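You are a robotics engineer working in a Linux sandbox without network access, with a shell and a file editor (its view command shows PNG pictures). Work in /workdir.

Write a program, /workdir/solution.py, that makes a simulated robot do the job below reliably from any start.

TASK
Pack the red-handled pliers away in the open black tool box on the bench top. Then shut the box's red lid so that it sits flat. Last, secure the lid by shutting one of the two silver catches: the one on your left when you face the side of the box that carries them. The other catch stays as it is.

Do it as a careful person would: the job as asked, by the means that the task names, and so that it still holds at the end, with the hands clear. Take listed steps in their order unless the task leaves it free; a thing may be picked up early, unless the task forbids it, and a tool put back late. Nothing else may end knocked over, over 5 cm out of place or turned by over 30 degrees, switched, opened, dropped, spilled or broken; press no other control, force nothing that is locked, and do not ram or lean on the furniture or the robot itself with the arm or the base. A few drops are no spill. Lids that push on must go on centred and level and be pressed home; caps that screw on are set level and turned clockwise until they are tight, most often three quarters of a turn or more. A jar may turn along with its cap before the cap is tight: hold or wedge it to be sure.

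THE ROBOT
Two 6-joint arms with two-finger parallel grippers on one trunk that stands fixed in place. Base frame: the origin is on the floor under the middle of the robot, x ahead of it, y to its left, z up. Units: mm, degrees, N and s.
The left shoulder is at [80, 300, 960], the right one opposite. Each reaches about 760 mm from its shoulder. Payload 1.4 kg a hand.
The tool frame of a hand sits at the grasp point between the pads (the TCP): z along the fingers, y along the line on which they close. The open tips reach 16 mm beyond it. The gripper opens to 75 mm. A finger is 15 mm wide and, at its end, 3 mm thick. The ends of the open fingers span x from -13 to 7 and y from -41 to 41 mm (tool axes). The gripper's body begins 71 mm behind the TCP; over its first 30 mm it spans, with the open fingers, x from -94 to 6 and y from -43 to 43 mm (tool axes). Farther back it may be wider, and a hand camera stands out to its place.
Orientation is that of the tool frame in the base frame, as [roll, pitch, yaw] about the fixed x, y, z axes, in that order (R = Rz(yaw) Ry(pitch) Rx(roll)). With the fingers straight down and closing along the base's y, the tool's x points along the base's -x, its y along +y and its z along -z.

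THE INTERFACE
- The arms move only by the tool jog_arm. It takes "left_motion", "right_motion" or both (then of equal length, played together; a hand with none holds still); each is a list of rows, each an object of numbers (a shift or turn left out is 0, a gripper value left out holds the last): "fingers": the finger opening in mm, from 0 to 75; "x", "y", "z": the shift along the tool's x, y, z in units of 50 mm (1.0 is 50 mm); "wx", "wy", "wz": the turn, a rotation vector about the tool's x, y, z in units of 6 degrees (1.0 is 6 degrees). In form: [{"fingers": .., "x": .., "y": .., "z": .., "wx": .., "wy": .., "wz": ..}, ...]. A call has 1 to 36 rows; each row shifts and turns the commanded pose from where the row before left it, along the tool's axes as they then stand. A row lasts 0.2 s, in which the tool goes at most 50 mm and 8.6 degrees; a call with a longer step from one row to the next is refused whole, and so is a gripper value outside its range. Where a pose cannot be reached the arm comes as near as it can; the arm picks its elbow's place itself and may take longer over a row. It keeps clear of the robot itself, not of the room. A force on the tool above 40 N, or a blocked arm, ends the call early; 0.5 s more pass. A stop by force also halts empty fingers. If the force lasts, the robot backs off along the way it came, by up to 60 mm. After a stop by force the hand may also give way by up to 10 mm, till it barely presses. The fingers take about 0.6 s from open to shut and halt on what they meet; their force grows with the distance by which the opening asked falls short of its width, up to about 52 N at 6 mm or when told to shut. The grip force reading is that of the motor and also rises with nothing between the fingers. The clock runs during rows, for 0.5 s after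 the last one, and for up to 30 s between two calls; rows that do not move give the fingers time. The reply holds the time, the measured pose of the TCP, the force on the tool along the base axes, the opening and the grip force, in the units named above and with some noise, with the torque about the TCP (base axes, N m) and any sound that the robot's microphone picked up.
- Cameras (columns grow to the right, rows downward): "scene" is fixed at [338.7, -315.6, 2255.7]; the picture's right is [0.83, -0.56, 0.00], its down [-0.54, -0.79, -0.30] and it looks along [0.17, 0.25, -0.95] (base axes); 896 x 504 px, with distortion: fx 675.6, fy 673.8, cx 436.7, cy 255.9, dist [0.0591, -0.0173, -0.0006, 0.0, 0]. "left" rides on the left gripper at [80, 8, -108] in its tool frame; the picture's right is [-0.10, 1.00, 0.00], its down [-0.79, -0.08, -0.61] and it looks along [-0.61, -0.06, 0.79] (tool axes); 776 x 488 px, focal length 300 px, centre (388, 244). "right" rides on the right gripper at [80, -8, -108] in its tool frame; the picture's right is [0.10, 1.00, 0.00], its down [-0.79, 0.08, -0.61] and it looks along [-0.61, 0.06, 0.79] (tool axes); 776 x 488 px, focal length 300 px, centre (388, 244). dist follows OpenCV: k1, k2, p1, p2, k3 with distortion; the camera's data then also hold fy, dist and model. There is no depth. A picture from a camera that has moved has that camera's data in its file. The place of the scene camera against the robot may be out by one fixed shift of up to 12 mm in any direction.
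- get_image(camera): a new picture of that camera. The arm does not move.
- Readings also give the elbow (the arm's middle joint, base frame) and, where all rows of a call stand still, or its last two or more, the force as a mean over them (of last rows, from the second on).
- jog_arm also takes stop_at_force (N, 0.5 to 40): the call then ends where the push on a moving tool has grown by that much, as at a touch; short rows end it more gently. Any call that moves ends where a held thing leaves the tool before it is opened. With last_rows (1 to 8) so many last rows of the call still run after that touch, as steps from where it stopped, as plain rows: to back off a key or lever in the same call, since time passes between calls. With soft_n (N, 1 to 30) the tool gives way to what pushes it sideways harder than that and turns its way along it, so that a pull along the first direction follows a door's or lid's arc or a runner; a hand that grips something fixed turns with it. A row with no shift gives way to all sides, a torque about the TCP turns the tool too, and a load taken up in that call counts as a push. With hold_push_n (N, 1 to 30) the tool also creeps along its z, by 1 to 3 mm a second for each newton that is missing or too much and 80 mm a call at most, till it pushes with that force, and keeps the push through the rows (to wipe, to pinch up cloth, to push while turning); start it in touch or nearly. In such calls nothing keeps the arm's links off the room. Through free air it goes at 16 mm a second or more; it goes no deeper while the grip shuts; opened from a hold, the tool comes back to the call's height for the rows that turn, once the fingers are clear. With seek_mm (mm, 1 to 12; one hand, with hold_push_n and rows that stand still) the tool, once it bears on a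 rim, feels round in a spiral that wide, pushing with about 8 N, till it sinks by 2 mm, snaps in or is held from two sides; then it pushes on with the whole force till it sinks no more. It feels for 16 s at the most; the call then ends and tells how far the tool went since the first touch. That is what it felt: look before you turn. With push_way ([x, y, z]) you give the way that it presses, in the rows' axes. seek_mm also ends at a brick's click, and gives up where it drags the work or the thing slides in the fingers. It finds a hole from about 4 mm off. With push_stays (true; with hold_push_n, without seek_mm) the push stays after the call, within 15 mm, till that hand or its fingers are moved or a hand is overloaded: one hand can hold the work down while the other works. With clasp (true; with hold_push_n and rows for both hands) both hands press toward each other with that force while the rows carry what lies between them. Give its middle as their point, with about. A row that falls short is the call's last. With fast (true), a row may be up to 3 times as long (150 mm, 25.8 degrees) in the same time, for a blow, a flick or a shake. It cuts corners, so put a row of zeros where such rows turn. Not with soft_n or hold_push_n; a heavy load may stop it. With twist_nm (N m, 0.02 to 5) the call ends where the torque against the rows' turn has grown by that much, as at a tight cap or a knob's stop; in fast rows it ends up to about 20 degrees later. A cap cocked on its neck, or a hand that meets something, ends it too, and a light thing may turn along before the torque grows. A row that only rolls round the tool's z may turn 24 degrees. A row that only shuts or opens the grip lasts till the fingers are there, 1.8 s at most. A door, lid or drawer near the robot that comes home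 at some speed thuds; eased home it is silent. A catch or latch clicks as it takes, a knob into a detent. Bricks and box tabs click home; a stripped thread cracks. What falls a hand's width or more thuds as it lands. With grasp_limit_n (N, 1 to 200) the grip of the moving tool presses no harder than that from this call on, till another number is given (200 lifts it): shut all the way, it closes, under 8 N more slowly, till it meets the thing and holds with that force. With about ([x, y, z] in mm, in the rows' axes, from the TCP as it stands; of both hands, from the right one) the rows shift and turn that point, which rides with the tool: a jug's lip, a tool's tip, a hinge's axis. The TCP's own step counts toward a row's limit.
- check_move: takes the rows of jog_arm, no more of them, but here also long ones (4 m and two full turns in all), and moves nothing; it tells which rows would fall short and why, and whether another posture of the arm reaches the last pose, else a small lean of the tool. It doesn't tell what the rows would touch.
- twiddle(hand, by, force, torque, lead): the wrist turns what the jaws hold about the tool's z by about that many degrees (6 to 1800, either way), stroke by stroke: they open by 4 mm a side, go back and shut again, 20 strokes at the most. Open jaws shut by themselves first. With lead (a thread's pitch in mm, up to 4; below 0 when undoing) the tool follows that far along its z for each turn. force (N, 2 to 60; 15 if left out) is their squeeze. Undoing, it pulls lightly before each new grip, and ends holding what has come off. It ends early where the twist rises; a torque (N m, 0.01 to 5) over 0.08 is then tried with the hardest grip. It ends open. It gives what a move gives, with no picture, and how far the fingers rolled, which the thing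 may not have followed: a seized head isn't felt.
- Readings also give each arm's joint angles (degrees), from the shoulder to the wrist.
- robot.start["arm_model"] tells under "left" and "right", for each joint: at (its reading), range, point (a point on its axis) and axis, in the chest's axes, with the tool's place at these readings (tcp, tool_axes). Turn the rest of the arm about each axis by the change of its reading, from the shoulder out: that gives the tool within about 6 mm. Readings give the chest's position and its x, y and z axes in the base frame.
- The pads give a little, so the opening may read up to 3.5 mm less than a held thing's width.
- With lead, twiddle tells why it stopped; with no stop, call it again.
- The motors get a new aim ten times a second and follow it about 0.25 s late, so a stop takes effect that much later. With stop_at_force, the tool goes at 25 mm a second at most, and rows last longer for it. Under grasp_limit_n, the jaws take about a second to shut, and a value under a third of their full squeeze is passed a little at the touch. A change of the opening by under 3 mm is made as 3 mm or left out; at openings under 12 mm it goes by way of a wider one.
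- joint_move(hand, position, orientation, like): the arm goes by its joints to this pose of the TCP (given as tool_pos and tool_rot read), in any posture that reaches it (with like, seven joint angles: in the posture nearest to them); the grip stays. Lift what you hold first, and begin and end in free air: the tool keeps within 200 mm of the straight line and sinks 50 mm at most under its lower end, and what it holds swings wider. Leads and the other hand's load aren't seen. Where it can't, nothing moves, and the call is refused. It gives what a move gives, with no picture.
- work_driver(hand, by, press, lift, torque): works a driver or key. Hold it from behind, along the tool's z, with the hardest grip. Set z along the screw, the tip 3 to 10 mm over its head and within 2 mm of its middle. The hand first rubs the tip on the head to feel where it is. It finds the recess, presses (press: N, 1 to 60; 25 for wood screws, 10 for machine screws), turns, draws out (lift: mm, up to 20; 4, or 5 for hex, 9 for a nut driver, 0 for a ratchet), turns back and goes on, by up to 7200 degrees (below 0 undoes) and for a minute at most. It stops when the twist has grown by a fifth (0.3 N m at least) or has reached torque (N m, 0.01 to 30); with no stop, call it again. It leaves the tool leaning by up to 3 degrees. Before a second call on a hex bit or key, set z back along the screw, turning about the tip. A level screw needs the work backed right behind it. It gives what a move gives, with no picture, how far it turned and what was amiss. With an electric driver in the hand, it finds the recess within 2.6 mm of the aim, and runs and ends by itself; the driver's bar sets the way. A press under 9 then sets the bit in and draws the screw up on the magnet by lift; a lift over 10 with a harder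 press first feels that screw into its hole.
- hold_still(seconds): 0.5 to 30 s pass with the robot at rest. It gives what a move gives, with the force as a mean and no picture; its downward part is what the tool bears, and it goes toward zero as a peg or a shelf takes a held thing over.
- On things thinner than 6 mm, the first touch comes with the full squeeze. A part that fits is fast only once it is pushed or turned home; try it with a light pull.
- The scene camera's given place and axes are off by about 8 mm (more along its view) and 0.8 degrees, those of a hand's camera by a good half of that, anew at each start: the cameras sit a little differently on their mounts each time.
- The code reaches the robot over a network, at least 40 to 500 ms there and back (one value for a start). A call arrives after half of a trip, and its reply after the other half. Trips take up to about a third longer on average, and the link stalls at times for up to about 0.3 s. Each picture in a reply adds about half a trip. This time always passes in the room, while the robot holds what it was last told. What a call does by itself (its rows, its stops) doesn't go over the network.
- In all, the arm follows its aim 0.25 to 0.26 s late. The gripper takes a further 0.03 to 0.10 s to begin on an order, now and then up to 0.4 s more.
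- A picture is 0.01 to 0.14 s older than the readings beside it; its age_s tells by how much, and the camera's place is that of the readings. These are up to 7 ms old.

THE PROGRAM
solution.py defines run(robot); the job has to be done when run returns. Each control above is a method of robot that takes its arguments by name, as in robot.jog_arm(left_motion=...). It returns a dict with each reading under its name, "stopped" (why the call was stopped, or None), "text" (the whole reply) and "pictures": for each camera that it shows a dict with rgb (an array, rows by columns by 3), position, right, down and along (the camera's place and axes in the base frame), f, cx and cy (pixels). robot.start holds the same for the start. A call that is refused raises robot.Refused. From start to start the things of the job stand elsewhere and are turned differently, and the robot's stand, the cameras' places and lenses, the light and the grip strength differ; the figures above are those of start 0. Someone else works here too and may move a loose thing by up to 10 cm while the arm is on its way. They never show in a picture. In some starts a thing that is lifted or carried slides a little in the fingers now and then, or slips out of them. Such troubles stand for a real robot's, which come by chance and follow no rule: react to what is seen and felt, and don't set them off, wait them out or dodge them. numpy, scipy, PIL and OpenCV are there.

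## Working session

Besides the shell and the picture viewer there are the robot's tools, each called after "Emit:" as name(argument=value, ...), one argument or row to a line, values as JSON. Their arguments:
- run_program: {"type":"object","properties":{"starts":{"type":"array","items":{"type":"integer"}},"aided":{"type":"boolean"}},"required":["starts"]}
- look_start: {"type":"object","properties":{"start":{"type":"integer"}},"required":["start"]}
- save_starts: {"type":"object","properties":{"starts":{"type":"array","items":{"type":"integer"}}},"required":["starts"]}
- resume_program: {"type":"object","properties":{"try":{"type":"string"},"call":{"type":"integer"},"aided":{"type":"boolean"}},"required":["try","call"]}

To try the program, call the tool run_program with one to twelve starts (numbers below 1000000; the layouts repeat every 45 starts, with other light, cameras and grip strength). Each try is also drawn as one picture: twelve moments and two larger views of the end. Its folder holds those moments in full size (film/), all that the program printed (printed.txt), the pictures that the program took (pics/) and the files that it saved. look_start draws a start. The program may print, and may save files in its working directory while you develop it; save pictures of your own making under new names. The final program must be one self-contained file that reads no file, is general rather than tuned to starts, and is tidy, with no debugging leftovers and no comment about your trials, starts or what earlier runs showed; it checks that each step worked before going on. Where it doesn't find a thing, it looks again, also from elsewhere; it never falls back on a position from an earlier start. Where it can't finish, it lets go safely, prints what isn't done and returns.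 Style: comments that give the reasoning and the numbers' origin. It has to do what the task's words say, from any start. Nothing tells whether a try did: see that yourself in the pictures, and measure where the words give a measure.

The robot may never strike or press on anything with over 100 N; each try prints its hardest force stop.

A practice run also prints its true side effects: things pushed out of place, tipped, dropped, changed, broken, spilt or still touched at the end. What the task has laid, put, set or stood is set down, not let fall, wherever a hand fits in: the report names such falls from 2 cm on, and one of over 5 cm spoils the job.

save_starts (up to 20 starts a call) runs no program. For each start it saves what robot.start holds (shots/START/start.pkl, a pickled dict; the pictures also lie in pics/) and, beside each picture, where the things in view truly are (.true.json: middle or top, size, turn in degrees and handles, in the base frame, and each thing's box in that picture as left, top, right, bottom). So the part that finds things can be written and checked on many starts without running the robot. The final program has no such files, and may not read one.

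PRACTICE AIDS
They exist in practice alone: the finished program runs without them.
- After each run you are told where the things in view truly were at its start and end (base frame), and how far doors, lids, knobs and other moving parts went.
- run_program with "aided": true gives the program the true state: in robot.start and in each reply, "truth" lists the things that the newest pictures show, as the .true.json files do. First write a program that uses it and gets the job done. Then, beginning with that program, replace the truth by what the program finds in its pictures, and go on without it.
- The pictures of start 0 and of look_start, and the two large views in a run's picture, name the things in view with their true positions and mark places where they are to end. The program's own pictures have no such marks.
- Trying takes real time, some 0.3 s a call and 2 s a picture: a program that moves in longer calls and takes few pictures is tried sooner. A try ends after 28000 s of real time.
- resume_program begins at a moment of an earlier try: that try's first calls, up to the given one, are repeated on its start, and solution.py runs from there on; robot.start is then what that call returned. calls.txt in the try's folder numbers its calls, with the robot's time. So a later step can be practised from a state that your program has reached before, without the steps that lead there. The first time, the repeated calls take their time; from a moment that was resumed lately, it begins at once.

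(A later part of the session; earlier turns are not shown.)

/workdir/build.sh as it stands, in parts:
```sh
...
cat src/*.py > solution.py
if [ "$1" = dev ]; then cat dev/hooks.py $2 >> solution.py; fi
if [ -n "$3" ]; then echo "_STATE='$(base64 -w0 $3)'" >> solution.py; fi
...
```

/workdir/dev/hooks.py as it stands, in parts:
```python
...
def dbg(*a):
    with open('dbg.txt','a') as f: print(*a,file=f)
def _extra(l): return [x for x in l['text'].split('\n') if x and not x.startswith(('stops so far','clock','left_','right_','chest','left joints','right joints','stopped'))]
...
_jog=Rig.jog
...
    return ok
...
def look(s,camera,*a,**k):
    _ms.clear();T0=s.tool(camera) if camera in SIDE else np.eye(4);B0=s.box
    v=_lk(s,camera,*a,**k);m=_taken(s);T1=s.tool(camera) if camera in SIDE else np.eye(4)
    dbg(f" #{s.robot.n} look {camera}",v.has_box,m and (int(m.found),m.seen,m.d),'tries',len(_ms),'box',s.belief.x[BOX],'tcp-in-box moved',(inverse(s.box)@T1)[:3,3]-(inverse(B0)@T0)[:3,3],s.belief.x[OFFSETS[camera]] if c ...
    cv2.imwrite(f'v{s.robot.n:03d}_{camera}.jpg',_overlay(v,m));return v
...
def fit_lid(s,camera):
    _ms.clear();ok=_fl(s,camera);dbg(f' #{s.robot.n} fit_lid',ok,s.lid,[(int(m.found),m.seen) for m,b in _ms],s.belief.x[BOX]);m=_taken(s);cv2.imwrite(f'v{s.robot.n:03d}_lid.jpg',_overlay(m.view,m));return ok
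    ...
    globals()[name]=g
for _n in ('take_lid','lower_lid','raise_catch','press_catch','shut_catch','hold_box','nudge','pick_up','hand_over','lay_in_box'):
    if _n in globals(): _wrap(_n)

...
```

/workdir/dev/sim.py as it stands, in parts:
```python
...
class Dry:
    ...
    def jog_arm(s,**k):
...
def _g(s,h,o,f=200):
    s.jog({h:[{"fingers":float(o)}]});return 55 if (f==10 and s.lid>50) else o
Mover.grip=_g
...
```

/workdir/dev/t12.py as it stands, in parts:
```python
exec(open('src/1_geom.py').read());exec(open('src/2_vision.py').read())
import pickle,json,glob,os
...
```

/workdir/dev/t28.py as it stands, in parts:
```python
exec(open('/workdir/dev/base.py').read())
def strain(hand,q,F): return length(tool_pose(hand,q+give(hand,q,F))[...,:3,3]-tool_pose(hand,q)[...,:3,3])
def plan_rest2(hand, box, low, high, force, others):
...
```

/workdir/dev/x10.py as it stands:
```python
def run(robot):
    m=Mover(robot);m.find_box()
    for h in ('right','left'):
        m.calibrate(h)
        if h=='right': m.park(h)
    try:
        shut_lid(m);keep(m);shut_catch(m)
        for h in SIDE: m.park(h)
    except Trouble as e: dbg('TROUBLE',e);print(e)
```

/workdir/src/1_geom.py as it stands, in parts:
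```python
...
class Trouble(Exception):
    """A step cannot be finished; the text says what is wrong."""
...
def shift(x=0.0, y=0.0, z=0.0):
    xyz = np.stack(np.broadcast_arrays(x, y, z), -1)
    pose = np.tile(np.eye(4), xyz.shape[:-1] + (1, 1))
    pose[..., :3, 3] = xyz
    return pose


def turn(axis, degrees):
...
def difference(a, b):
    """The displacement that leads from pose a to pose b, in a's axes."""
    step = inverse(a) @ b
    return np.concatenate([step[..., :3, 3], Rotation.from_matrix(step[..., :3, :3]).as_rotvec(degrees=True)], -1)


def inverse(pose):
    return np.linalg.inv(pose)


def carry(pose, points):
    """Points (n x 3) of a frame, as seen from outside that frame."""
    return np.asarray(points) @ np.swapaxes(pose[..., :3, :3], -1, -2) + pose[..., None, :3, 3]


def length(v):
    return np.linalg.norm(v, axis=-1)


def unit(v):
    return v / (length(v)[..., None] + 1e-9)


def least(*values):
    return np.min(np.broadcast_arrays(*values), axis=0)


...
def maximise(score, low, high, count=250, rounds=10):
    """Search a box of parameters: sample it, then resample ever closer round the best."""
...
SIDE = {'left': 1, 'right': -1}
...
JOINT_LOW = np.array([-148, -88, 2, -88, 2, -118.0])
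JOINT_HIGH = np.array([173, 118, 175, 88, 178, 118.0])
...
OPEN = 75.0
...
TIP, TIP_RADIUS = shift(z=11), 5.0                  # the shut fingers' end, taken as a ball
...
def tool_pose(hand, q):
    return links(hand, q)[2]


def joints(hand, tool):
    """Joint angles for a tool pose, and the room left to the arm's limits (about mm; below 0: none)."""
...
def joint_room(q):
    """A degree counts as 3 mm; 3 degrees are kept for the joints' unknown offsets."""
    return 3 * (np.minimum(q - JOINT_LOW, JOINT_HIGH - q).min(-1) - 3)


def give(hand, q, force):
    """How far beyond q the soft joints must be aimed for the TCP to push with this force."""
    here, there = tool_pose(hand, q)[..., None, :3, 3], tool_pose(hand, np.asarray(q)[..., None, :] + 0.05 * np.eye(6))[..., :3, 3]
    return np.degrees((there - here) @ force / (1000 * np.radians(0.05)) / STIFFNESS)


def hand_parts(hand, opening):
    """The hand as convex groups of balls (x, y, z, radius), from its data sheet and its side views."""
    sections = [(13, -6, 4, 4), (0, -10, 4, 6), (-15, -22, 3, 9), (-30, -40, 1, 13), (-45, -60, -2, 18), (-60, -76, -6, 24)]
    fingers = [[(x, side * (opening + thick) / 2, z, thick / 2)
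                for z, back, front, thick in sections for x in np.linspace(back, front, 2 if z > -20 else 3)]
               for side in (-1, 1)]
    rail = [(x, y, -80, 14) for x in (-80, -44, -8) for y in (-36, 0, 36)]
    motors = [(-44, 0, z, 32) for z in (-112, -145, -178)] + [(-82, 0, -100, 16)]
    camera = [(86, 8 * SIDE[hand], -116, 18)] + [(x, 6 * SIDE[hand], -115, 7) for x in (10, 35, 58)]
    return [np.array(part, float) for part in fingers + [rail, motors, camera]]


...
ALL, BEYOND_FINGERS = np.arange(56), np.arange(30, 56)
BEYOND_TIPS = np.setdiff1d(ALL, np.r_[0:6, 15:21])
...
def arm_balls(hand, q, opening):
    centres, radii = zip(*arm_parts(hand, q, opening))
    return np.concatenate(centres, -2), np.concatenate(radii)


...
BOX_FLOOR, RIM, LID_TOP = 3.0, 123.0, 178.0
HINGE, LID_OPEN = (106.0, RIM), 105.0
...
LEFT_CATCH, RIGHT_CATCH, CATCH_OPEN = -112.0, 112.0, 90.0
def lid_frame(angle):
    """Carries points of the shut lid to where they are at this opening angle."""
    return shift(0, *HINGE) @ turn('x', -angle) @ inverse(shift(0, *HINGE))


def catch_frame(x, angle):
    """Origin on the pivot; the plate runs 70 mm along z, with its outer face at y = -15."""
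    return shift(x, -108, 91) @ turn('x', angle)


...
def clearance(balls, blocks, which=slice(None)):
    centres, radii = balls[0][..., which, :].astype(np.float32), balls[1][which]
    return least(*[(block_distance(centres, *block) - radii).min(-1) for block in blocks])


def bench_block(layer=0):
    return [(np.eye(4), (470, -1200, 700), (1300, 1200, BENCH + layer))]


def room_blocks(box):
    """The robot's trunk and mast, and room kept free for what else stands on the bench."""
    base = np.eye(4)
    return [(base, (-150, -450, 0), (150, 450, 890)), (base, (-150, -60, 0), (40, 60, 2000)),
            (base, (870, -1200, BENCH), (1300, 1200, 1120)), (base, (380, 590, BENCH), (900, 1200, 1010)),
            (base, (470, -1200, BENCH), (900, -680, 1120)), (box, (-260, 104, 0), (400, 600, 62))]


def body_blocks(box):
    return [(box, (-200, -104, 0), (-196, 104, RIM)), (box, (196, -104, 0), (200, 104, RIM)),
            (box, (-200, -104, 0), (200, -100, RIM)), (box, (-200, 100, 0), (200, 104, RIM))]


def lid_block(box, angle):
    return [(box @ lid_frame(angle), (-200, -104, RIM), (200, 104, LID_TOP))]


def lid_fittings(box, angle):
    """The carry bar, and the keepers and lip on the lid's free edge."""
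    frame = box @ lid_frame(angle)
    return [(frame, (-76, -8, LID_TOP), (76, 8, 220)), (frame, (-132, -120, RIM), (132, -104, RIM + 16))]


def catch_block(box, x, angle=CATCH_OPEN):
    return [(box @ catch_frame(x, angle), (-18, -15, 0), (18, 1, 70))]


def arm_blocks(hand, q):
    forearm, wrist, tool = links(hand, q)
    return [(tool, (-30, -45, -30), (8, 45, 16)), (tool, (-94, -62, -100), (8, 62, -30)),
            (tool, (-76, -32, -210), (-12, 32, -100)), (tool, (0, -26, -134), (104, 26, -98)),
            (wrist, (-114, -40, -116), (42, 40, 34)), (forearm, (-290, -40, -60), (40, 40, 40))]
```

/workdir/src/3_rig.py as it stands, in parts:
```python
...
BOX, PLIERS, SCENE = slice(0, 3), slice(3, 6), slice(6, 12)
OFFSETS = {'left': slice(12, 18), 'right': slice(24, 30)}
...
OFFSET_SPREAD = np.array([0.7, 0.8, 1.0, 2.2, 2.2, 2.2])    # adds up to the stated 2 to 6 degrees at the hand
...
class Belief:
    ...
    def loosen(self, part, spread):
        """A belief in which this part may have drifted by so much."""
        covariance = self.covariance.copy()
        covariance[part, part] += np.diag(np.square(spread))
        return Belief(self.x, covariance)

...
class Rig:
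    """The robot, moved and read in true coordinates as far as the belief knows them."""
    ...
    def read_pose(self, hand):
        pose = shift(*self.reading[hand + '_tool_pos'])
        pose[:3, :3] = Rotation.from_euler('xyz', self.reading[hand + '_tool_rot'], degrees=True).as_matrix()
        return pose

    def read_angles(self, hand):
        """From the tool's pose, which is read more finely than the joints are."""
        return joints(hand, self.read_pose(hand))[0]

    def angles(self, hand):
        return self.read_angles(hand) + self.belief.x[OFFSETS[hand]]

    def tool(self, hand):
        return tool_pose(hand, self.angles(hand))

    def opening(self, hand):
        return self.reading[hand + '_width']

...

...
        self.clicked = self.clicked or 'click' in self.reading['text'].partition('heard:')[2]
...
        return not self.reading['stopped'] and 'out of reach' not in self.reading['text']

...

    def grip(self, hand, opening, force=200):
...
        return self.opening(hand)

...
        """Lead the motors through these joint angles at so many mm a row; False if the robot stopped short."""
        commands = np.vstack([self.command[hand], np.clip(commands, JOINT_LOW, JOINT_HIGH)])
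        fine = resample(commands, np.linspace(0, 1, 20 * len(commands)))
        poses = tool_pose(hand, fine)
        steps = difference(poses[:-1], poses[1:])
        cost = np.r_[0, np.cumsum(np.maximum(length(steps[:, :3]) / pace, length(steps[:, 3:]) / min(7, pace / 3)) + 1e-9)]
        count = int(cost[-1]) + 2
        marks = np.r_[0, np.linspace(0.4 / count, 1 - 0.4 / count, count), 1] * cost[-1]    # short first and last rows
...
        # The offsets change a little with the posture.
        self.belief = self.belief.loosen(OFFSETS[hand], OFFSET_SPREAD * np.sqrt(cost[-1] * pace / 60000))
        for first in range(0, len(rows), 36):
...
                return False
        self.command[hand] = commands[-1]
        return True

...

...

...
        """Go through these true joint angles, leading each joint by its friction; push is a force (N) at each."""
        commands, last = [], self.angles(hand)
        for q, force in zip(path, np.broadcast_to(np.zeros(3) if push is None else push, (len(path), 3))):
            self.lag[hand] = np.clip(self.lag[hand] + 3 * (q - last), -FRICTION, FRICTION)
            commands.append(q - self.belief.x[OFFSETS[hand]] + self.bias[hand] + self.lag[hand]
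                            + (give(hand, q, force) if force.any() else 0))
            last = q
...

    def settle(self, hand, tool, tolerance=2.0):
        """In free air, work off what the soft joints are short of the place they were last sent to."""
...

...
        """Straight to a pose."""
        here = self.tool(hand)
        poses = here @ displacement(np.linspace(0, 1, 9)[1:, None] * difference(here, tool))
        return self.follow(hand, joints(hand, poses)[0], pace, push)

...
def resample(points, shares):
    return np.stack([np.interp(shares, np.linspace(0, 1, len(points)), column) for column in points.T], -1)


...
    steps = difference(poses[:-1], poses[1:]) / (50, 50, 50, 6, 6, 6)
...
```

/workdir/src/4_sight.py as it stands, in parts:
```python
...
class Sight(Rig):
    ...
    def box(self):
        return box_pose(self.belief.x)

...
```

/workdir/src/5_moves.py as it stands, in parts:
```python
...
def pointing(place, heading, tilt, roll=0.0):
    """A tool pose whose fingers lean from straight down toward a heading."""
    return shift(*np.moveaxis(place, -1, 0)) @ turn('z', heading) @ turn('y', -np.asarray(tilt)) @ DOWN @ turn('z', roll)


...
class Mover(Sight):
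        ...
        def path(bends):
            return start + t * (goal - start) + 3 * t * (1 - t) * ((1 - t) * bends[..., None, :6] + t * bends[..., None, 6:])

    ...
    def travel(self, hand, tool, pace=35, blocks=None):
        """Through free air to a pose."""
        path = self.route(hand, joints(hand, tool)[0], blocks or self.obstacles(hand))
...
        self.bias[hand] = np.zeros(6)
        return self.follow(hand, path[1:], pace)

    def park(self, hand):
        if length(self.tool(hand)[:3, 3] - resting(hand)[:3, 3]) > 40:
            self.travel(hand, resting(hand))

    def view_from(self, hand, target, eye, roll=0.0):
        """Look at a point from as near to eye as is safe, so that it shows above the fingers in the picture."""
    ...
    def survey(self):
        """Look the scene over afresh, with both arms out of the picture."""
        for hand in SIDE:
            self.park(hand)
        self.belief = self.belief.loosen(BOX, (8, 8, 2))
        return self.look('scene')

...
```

```bash
cd /workdir
python3 - <<'EOF'
p='src/3_rig.py';s=open(p).read()
a=s.index("    def jog(self");b=s.index("    def follow(self")
s=s[:a]+'''    def jog(self, motions, **options):
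        """Play rows, given for each hand that moves; False if the robot stopped short."""
        self.reading = self.robot.jog_arm(**{hand + '_motion': rows for hand, rows in motions.items()}, **options)
        self.clicked = self.clicked or 'click' in self.reading['text'].partition('heard:')[2]
        for hand in SIDE:       # a stop leaves both aims where the tools have got to
            if self.reading['stopped'] or hand + ' hand out of reach' in self.reading['text']:
                self.lose_aim(hand)
        return not self.reading['stopped'] and 'out of reach' not in self.reading['text']

    def lose_aim(self, hand):
        self.command[hand], self.lag[hand], self.bias[hand] = self.read_angles(hand), np.zeros(6), np.zeros(6)

    def grip(self, hand, opening, force=200):
        self.jog({hand: [{'fingers': float(opening)}, {}, {}]}, grasp_limit_n=force)
        return self.opening(hand)

    def aim(self, hand, commands, pace=30):
        """Lead the motors through these joint angles at so many mm a row; False if the robot stopped short."""
        commands = np.vstack([self.command[hand], np.clip(commands, JOINT_LOW, JOINT_HIGH)])
        fine = resample(commands, np.linspace(0, 1, 20 * len(commands)))
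        poses = tool_pose(hand, fine)
        steps = difference(poses[:-1], poses[1:])
        cost = np.r_[0, np.cumsum(np.maximum(length(steps[:, :3]) / pace, length(steps[:, 3:]) / min(7, pace / 3)) + 1e-9)]
        count = int(cost[-1]) + 2
        marks = np.r_[0, np.linspace(0.4 / count, 1 - 0.4 / count, count), 1] * cost[-1]    # short first and last rows
        rows = rows_through(hand, resample(fine, np.interp(marks, cost, np.linspace(0, 1, len(fine))))) + [{}]
        # The offsets change a little with the posture.
        self.belief = self.belief.loosen(OFFSETS[hand], OFFSET_SPREAD * np.sqrt(cost[-1] * pace / 60000))
        for first in range(0, len(rows), 36):
            if not self.jog({hand: rows[first:first + 36]}):
                return False
        self.command[hand] = commands[-1]
        return True

    def squeeze(self, forces):
        """Hands that already touch something push harder by these forces, and ease off again.

        It is all one call, so that the pushes rise and fall together and none outlasts it."""
        shares = np.r_[np.linspace(0, 1, 13), 1, 1, np.linspace(1, 0, 11)][:, None]
        return self.jog({hand: rows_through(hand, self.command[hand] + shares * give(hand, self.angles(hand), force))
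                         for hand, force in forces.items()})

'''+s[b:]
s=s.replace("def follow(self, hand, path, pace=30, push=None, **options):","def follow(self, hand, path, pace=30, push=None):").replace("return self.aim(hand, commands, pace, **options)","return self.aim(hand, commands, pace)")
s=s.replace("def line(self, hand, tool, pace=10, push=None, **options):","def line(self, hand, tool, pace=10, push=None):").replace("[0], pace, push, **options)","[0], pace, push)")
s+='''

def rows_through(hand, commands):
    poses = tool_pose(hand, commands)
    steps = difference(poses[:-1], poses[1:]) / (50, 50, 50, 6, 6, 6)
    return [dict(zip(('x', 'y', 'z', 'wx', 'wy', 'wz'), step.tolist())) for step in steps]
'''
open(p,'w').write(s)
p='src/5_moves.py';s=open(p).read()
s=s.replace('''        self.bias[hand] = np.zeros(6)
        return self.follow(hand, path[1:], pace)''','''        # In free air the tool rests within a centimetre of its aim. If not, the aim was changed by a stop.
        if length((self.read_pose(hand) - tool_pose(hand, self.command[hand]))[:3, 3]) > 20:
            self.lose_aim(hand)
        self.bias[hand] = np.zeros(6)
        return self.follow(hand, path[1:], pace)''')
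open(p,'w').write(s)
p='src/1_geom.py';s=open(p).read()
s=s.replace("MOST_STRAIN = 86.0                                  # mm that an aim may lie beyond the TCP; at 100 the robot stops\n","")
a=s.index("def strain(");b=s.index("def hand_parts(");s=s[:a]+s[b:]
open(p,'w').write(s)
p='dev/hooks.py';s=open(p).read()
s=s.replace('''def jog(s,hand,rows,**o):
    ok=_jog(s,hand,rows,**o);l=s.reading
    if not ok or _extra(l): dbg(f"   #{s.robot.n} {hand} STOP/TEXT",l['stopped'],_extra(l))''','''def jog(s,mo,**o):
    ok=_jog(s,mo,**o);l=s.reading
    if not ok or _extra(l): dbg(f"   #{s.robot.n} {list(mo)} STOP/TEXT",l['stopped'],_extra(l))''')
s+='''
_sq=Rig.squeeze
def squeeze(s,forces):
    ok=_sq(s,forces);dbg(f'   #{s.robot.n} squeeze',*[(h,round(float(length(f))),carry(inverse(s.box)@s.tool(h),[(0,0,16)])[0]) for h,f in forces.items()]);return ok
Rig.squeeze=squeeze
'''
s=s.replace("'rest_on_box',","'hold_box',")
open(p,'w').write(s)
p='dev/sim.py';s=open(p).read()
s=s.replace('s.jog(h,[{"fingers":float(o)}])','s.jog({h:[{"fingers":float(o)}]})')
open(p,'w').write(s)
EOF
cat > src/7_lid.py <<'EOF'


# ---------------------------------------------------------------- the lid

def lid_grip(box, plan, angle):
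    """The tool astride the lid's near end: one pad on its top, one under its rim, the tips 20 mm in.

    The carry bar would be out of reach when the box is turned to the right."""
    y, first, last = np.moveaxis(plan, -1, 0)
    swing = last + (first - last) * angle / LID_OPEN
    return (box @ lid_frame(angle) @ shift(-196, y, (RIM + LID_TOP) / 2)
            @ turn('z', swing) @ turn('y', 90) @ turn('z', 90))


def plan_lid(box):
    others = bench_block(20) + room_blocks(box) + catch_block(box, LEFT_CATCH)

    def score(plan):
        rooms = []
        for angle, back in [(LID_OPEN, 55), (0, 55)] + [(angle, 0) for angle in np.linspace(LID_OPEN, 0, 6)]:
            q, room = joints('left', lid_grip(box, plan, angle) @ shift(z=-back))
            balls = arm_balls('left', q, OPEN)
            rooms += [room, clearance(balls, others), clearance(balls, lid_block(box, angle) + body_blocks(box), BEYOND_FINGERS)]
        return np.minimum(least(*rooms), 35) - 0.1 * np.abs(plan[:, 1:]).sum(1) - 0.05 * np.abs(plan[:, 0] + 50)

    return maximise(score, (-65, -40, -40), (-10, 40, 40), 150)[0]


def take_lid(arms):
    for _ in range(3):
        plan = plan_lid(arms.box)
        arms.grip('left', OPEN)
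        arms.travel('left', lid_grip(arms.box, plan, LID_OPEN) @ shift(z=-55))
        arms.look('left')
        arms.place('left', lid_grip(arms.box, plan, LID_OPEN) @ shift(z=-35))
        arms.line('left', lid_grip(arms.box, plan, LID_OPEN))
        if abs(arms.grip('left', 0, 10) - (LID_TOP - RIM)) < 9:
            return plan
        arms.grip('left', OPEN)
        arms.line('left', arms.tool('left') @ shift(z=-70))
        arms.survey()
    raise Trouble('the hand got no hold on the lid')


def lower_lid(arms, plan):
    """Past 70 degrees the lid would fall, so the hand leads it down until its lower finger is just above the rim.

    A finger that was pinched between lid and rim would drag the box along as it came out."""
    arms.follow('left', joints('left', lid_grip(arms.box, plan, np.linspace(LID_OPEN, 14, 19)))[0], 12)
    for angle in (9, 12, 15):       # the lid's weight bends the hand down by about 2 degrees of these
        arms.settle('left', lid_grip(arms.box, plan, angle), 2.5)
        arms.grip('left', 60)
        arms.line('left', lid_grip(arms.box, plan, angle) @ shift(z=-45), 8)
        if arms.grip('left', 0, 10) < 10:       # the fingers meet: they are out
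            arms.lid = 0
            return
        arms.line('left', lid_grip(arms.box, plan, angle + 5), 5)       # takes the box back to its place
    arms.grip('left', OPEN)
    raise Trouble('a finger does not come out from under the lid')


def see_lid(arms):
    """Find out whether the lid is shut, ajar or open, by which outline fits a close view of the box's near end."""
    arms.belief = arms.belief.loosen(BOX, (8, 8, 2))
    for eye in ((-420, 120, 330), (-380, 260, 300), (-400, 0, 400)):
        arms.view_from('left', *carry(arms.box, [(-130, 0, 120), eye]))
        if arms.fit_lid('left'):
            return arms.lid
    raise Trouble('the lid cannot be made out')


def shut_lid(arms):
    for _ in range(2):
        lower_lid(arms, take_lid(arms))
        if see_lid(arms) != LID_OPEN:
            break
    if arms.lid != 0:
        raise Trouble('the lid does not lie flat')


# ---------------------------------------------------------------- the catch
# The catch takes some 20 N to click home, but the box slides under 7 N. So the left hand presses
# on the lid, slanting toward the catch: each of its newtons then holds about 0.65 N more.

HOLD_WAY, MOST_HOLD, MOST_PUSH = unit(np.array([0.1, -0.38, -0.92])), 33.0, 30.0      # the robot stops at 40 N


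def shut_box_blocks(box):
    return bench_block(20) + room_blocks(box) + body_blocks(box) + lid_block(box, 0)


def plan_hold(box):
    """A stiff posture with the left hand's shut fingertips on the lid, as a pose in the box's frame."""
    others, force = shut_box_blocks(box) + lid_fittings(box, 0), MOST_HOLD * box[:3, :3] @ HOLD_WAY

    def pose(plan):
        x, y, heading, tilt, roll = np.moveaxis(plan, -1, 0)
        return pointing(np.stack([x, y, 0 * x + LID_TOP], -1), heading, tilt, roll) @ shift(z=-16)

    def score(plan):
        rooms = []
        for up in (40, 0):
            q, room = joints('left', box @ shift(z=up) @ pose(plan))
            balls = arm_balls('left', q, 0)
            rooms += [room - 5, clearance(balls, others, BEYOND_FINGERS), 20 + 2 * clearance(balls, others, BEYOND_TIPS)]
        bend = give('left', q, force)
        return np.minimum(least(*rooms, 15 + joint_room(q + bend)), 20) - length(bend) - 0.1 * np.abs(plan[:, 0] - LEFT_CATCH)

    return pose(maximise(score, (-165, -40, -100, 0, -120), (-110, 50, 30, 60, 120), 200)[0])


def hold_box(arms):
    pose = plan_hold(arms.box)
    arms.grip('left', 0)
    arms.travel('left', arms.box @ shift(z=40) @ pose)
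    arms.look('left')
    arms.line('left', arms.box @ pose, 6, np.array([0, 0, -4.0]))
    arms.follow('left', [arms.angles('left')], 10, 10 * arms.box[:3, :3] @ HOLD_WAY)
    if abs((inverse(arms.box @ pose) @ arms.tool('left'))[:3, 3] @ pose[2, :3]) > 12:
        raise Trouble('the lid is not felt where it would lie if it were flat')


def lift_off(arms, hand):
    """Ease a push, then draw the fingers back along themselves."""
    arms.follow(hand, [arms.angles(hand)], 12)
    arms.line(hand, arms.tool(hand) @ shift(z=-50))


def catch_touch(box, plan, angle, depth=0.0, radius=46.0):
    """The tool with its shut fingertips on the catch's outer face, while that stands at this angle."""
    heading, tilt, roll, last_heading, last_tilt = np.moveaxis(plan, -1, 0)
    share = np.clip(angle / CATCH_OPEN, 0, 1)
    place = carry(catch_frame(LEFT_CATCH, angle), [(0, depth - 15 - TIP_RADIUS, radius)])[0]
    tip = pointing(place, last_heading + share * (heading - last_heading), last_tilt + share * (tilt - last_tilt), roll)
    return box @ tip @ inverse(TIP)


def plan_catch(box, others):
    def score(plan):
        rooms = []
        for angle, depth, back in [(90, -20, 60), (90, -20, 0), (60, 0, 0), (30, 0, 0), (0, 0, 50), (0, 0, 0)]:
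            q, room = joints('right', catch_touch(box, plan, angle, depth) @ shift(z=-back))
            balls = arm_balls('right', q, 0)
            rooms += [room, 10 + clearance(balls, others), 10 + 2 * clearance(balls, catch_block(box, LEFT_CATCH, angle), BEYOND_TIPS)]
        bend = give('right', q, MOST_PUSH * box[:3, 1])
        square_on = catch_touch(box, plan, 0)[:, :3, 2] @ box[:3, 1]
        return np.minimum(least(*rooms, 15 + joint_room(q + bend)), 25) + 40 * square_on - length(bend)

    # The camera can stand out to either side of the hand, and the two cases lie far apart.
    tries = [maximise(score, (50, 50, roll - 90, 30, 50), (100, 95, roll + 90, 100, 95), 120) for roll in (-90, 90)]
    return max(tries, key=lambda found: found[1])[0]


def raise_catch(arms, plan):
    """From below, the right fingertips swing the catch up against its keeper. Its pivot's friction keeps it there."""
    arms.grip('right', 0)
    arms.travel('right', catch_touch(arms.box, plan, CATCH_OPEN, -20) @ shift(z=-60))
    arms.look('right')
    arms.line('right', catch_touch(arms.box, plan, CATCH_OPEN, -20))
    arms.follow('right', [joints('right', catch_touch(arms.box, plan, angle))[0] for angle in np.linspace(CATCH_OPEN, 4, 13)], 8)
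    arms.catch = 0
    arms.line('right', catch_touch(arms.box, plan, 4, -14))


def press_catch(arms, plan):
    """Push on the catch's free end, harder each time, until it clicks or the box has begun to slide."""
    way, hold = arms.box[:3, 1], arms.box[:3, :3] @ HOLD_WAY
    arms.place('right', catch_touch(arms.box, plan, 4, -14, 60), 2.5)
    arms.line('right', catch_touch(arms.box, plan, 4, 0, 60), 5, 5 * way)
    start = arms.tool('right')[:3, 3]
    for push in np.arange(14, MOST_PUSH + 1, 4):
        if arms.clicked or (arms.tool('right')[:3, 3] - start) @ way > 12:
            break
        if not arms.squeeze({'left': (min(1.4 * push, MOST_HOLD) - 10) * hold, 'right': (push - 5) * way}):
            break
    lift_off(arms, 'right')


def shut_catch(arms):
    for _ in range(2):
        hold_box(arms)
        others = shut_box_blocks(arms.box) + catch_block(arms.box, RIGHT_CATCH) + arm_blocks('left', arms.angles('left'))
        plan = plan_catch(arms.box, others)
        raise_catch(arms, plan)
        press_catch(arms, plan)
        lift_off(arms, 'left')
        arms.park('right')
        if arms.clicked:
            return
        see_lid(arms)
    raise Trouble('the catch did not click home')
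EOF
./build.sh dev dev/x10.py; python3 dev/sim.py 20 22 2>&1 | tail -5 | cut -c1-200; tail -30 /tmp/dry/dbg.txt | cut -c1-150
```

```text
1231 solution.py
a finger does not come out from under the lid
20 dry ok 3.7
a finger does not come out from under the lid
22 dry ok 3.7
   #28 t=35 l to [ 463.7 -153.6 1038.6] err [-0.3 -1.  -7.9] dq [ 0.   0.4  0.6  0.2 -0.3 -0.3] F [-0.2, -0.2, -0.2] w 60.0 
   #30 t=38 l to [ 506.9 -147.7 1053.9] err [  3.8  -2.5 -14. ] dq [-0.3  1.3 -0.2  1.  -0.9  0.3] F [-0.2, -0.2, -0.2] w 0.0 
   #34 settle 4x err [  2.9  -0.1 -11.9]
   #36 t=45 l to [ 462.7 -151.2 1045.7] err [-0.2 -1.3 -7.8] dq [ 0.1  0.4  0.6  0.2 -0.3 -0.3] F [-0.2, -0.2, -0.2] w 60.0 
   #38 t=48 l to [ 505.7 -143.9 1061.2] err [  3.9  -2.9 -13.8] dq [-0.2  1.3 -0.2  1.  -0.9  0.3] F [-0.2, -0.2, -0.2] w 0.0 
TROUBLE a finger does not come out from under the lid
 #1 look scene True (144, 196, array([-0.2, -0.1, -0.3,  0.1, -0.4,  0. ])) tries 7 box [726.  214.3  18.2] tcp-in-box moved [-756.6   22.7    0. ] 
   #2 t=2 l to [284.4 298.3 995.9] err [-0.5 -0.3  3.2] dq [ 0.1 -0.4 -0.4  0.4 -0.   0.1] F [0.2, 0.6, -0.2] w 75.0 
   #3 t=3 r to [ 376.2 -299.8  994.5] err [-0.6  0.2  3.9] dq [ 0.  -0.4 -0.4  0.4 -0.   0. ] F [0.5, -0.2, -0.4] w 75.0 
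 #4 look scene True (142, 196, array([ 0.2, -0. ,  0. ,  0.1, -0.4,  0. ])) tries 1 box [723.4 213.   18.1] tcp-in-box moved [ 2.8 -1.   0. ] 
   #5 t=5 r to [ 270. -340. 1010.] err [ 0.1  0.1 -0.2] dq [-0.2 -0.4  0.4 -0.4 -0.3 -0.3] F [0.5, -0.2, -0.4] w 75.0 
== take_lid #5
   #7 t=8 l to [ 431.1  299.6 1125.4] err [-1.5 -0.1  1.1] dq [ 0.2 -0.4  0.4 -0.4  0.3  0.3] F [0.2, 0.6, -0.2] w 75.0 
 #8 look left False (0, 33, array([0., 0., 0., 0., 0., 0.])) tries 1 box [723.4 213.   18.1] tcp-in-box moved [0. 0. 0.] [0. 0. 0. 0. 0. 0.]
   #9 t=9 l to [ 450.2  305.8 1125.4] err [2.1 0.1 2.1] dq [-0.1  0.4 -0.4 -0.4 -0.3 -0.3] F [0.2, 0.6, -0.2] w 75.0 
   #13 settle 4x err [ 3.6 -0.2  3.2]
   #14 t=14 l to [ 483.4  316.6 1125.4] err [ 3.8 -0.3  2.9] dq [-0.2  0.7 -0.5 -0.9 -0.5  0.3] F [0.2, 0.6, -0.2] w 75.0 
 #16 truth pliers@[670, -185, 868]/-127.0/1 x lid=105.0 catch=90.0 ol box@[707, 194, 921]/18.0/0
== lower_lid #16
   #17 t=20 l to [ 549.   115.6 1046.4] err [ 1.4 -1.9 -0.7] dq [ 0.1  0.7 -0.5 -0.9  0.1 -0.3] F [0.2, 0.6, -0.2] w 0.0 
   #21 settle 4x err [ 2.3  0.6 12.4]
   #23 t=27 l to [ 507.7   96.8 1033.5] err [ 0.2 -3.7 -4.7] dq [ 0.3  0.6  0.3 -0.6 -0.7 -0.3] F [0.2, 0.6, -0.2] w 60.0 
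   #25 t=30 l to [ 549.   115.6 1046.4] err [ 4.7 -5.  -9.8] dq [-0.   1.4 -0.4  0.3 -1.3  0.3] F [0.2, 0.6, -0.2] w 0.0 
   #29 settle 4x err [  1.5   1.1 -10.5]
   #31 t=37 l to [ 506.8   99.6 1041.3] err [-1.1 -0.7 -6.9] dq [ 0.2  0.6  0.5 -0.3  0.1 -0.3] F [0.2, 0.6, -0.2] w 60.0 
   #33 t=40 l to [ 547.9  119.  1053.9] err [  3.4  -1.9 -12.2] dq [-0.1  1.5 -0.3  0.5 -0.5  0.3] F [0.2, 0.6, -0.2] w 0.0 
   #37 settle 4x err [  1.4   1.1 -10.7]
   #39 t=47 l to [ 505.8  102.7 1048.9] err [-1.3 -0.7 -7.6] dq [ 0.2  0.7  0.5 -0.2  0.2 -0.3] F [0.2, 0.6, -0.2] w 60.0 
   #41 t=50 l to [ 546.6  122.7 1061.1] err [  3.3  -2.  -12.8] dq [-0.1  1.5 -0.2  0.6 -0.4  0.3] F [0.2, 0.6, -0.2] w 0.0 
TROUBLE a finger does not come out from under the lid
```

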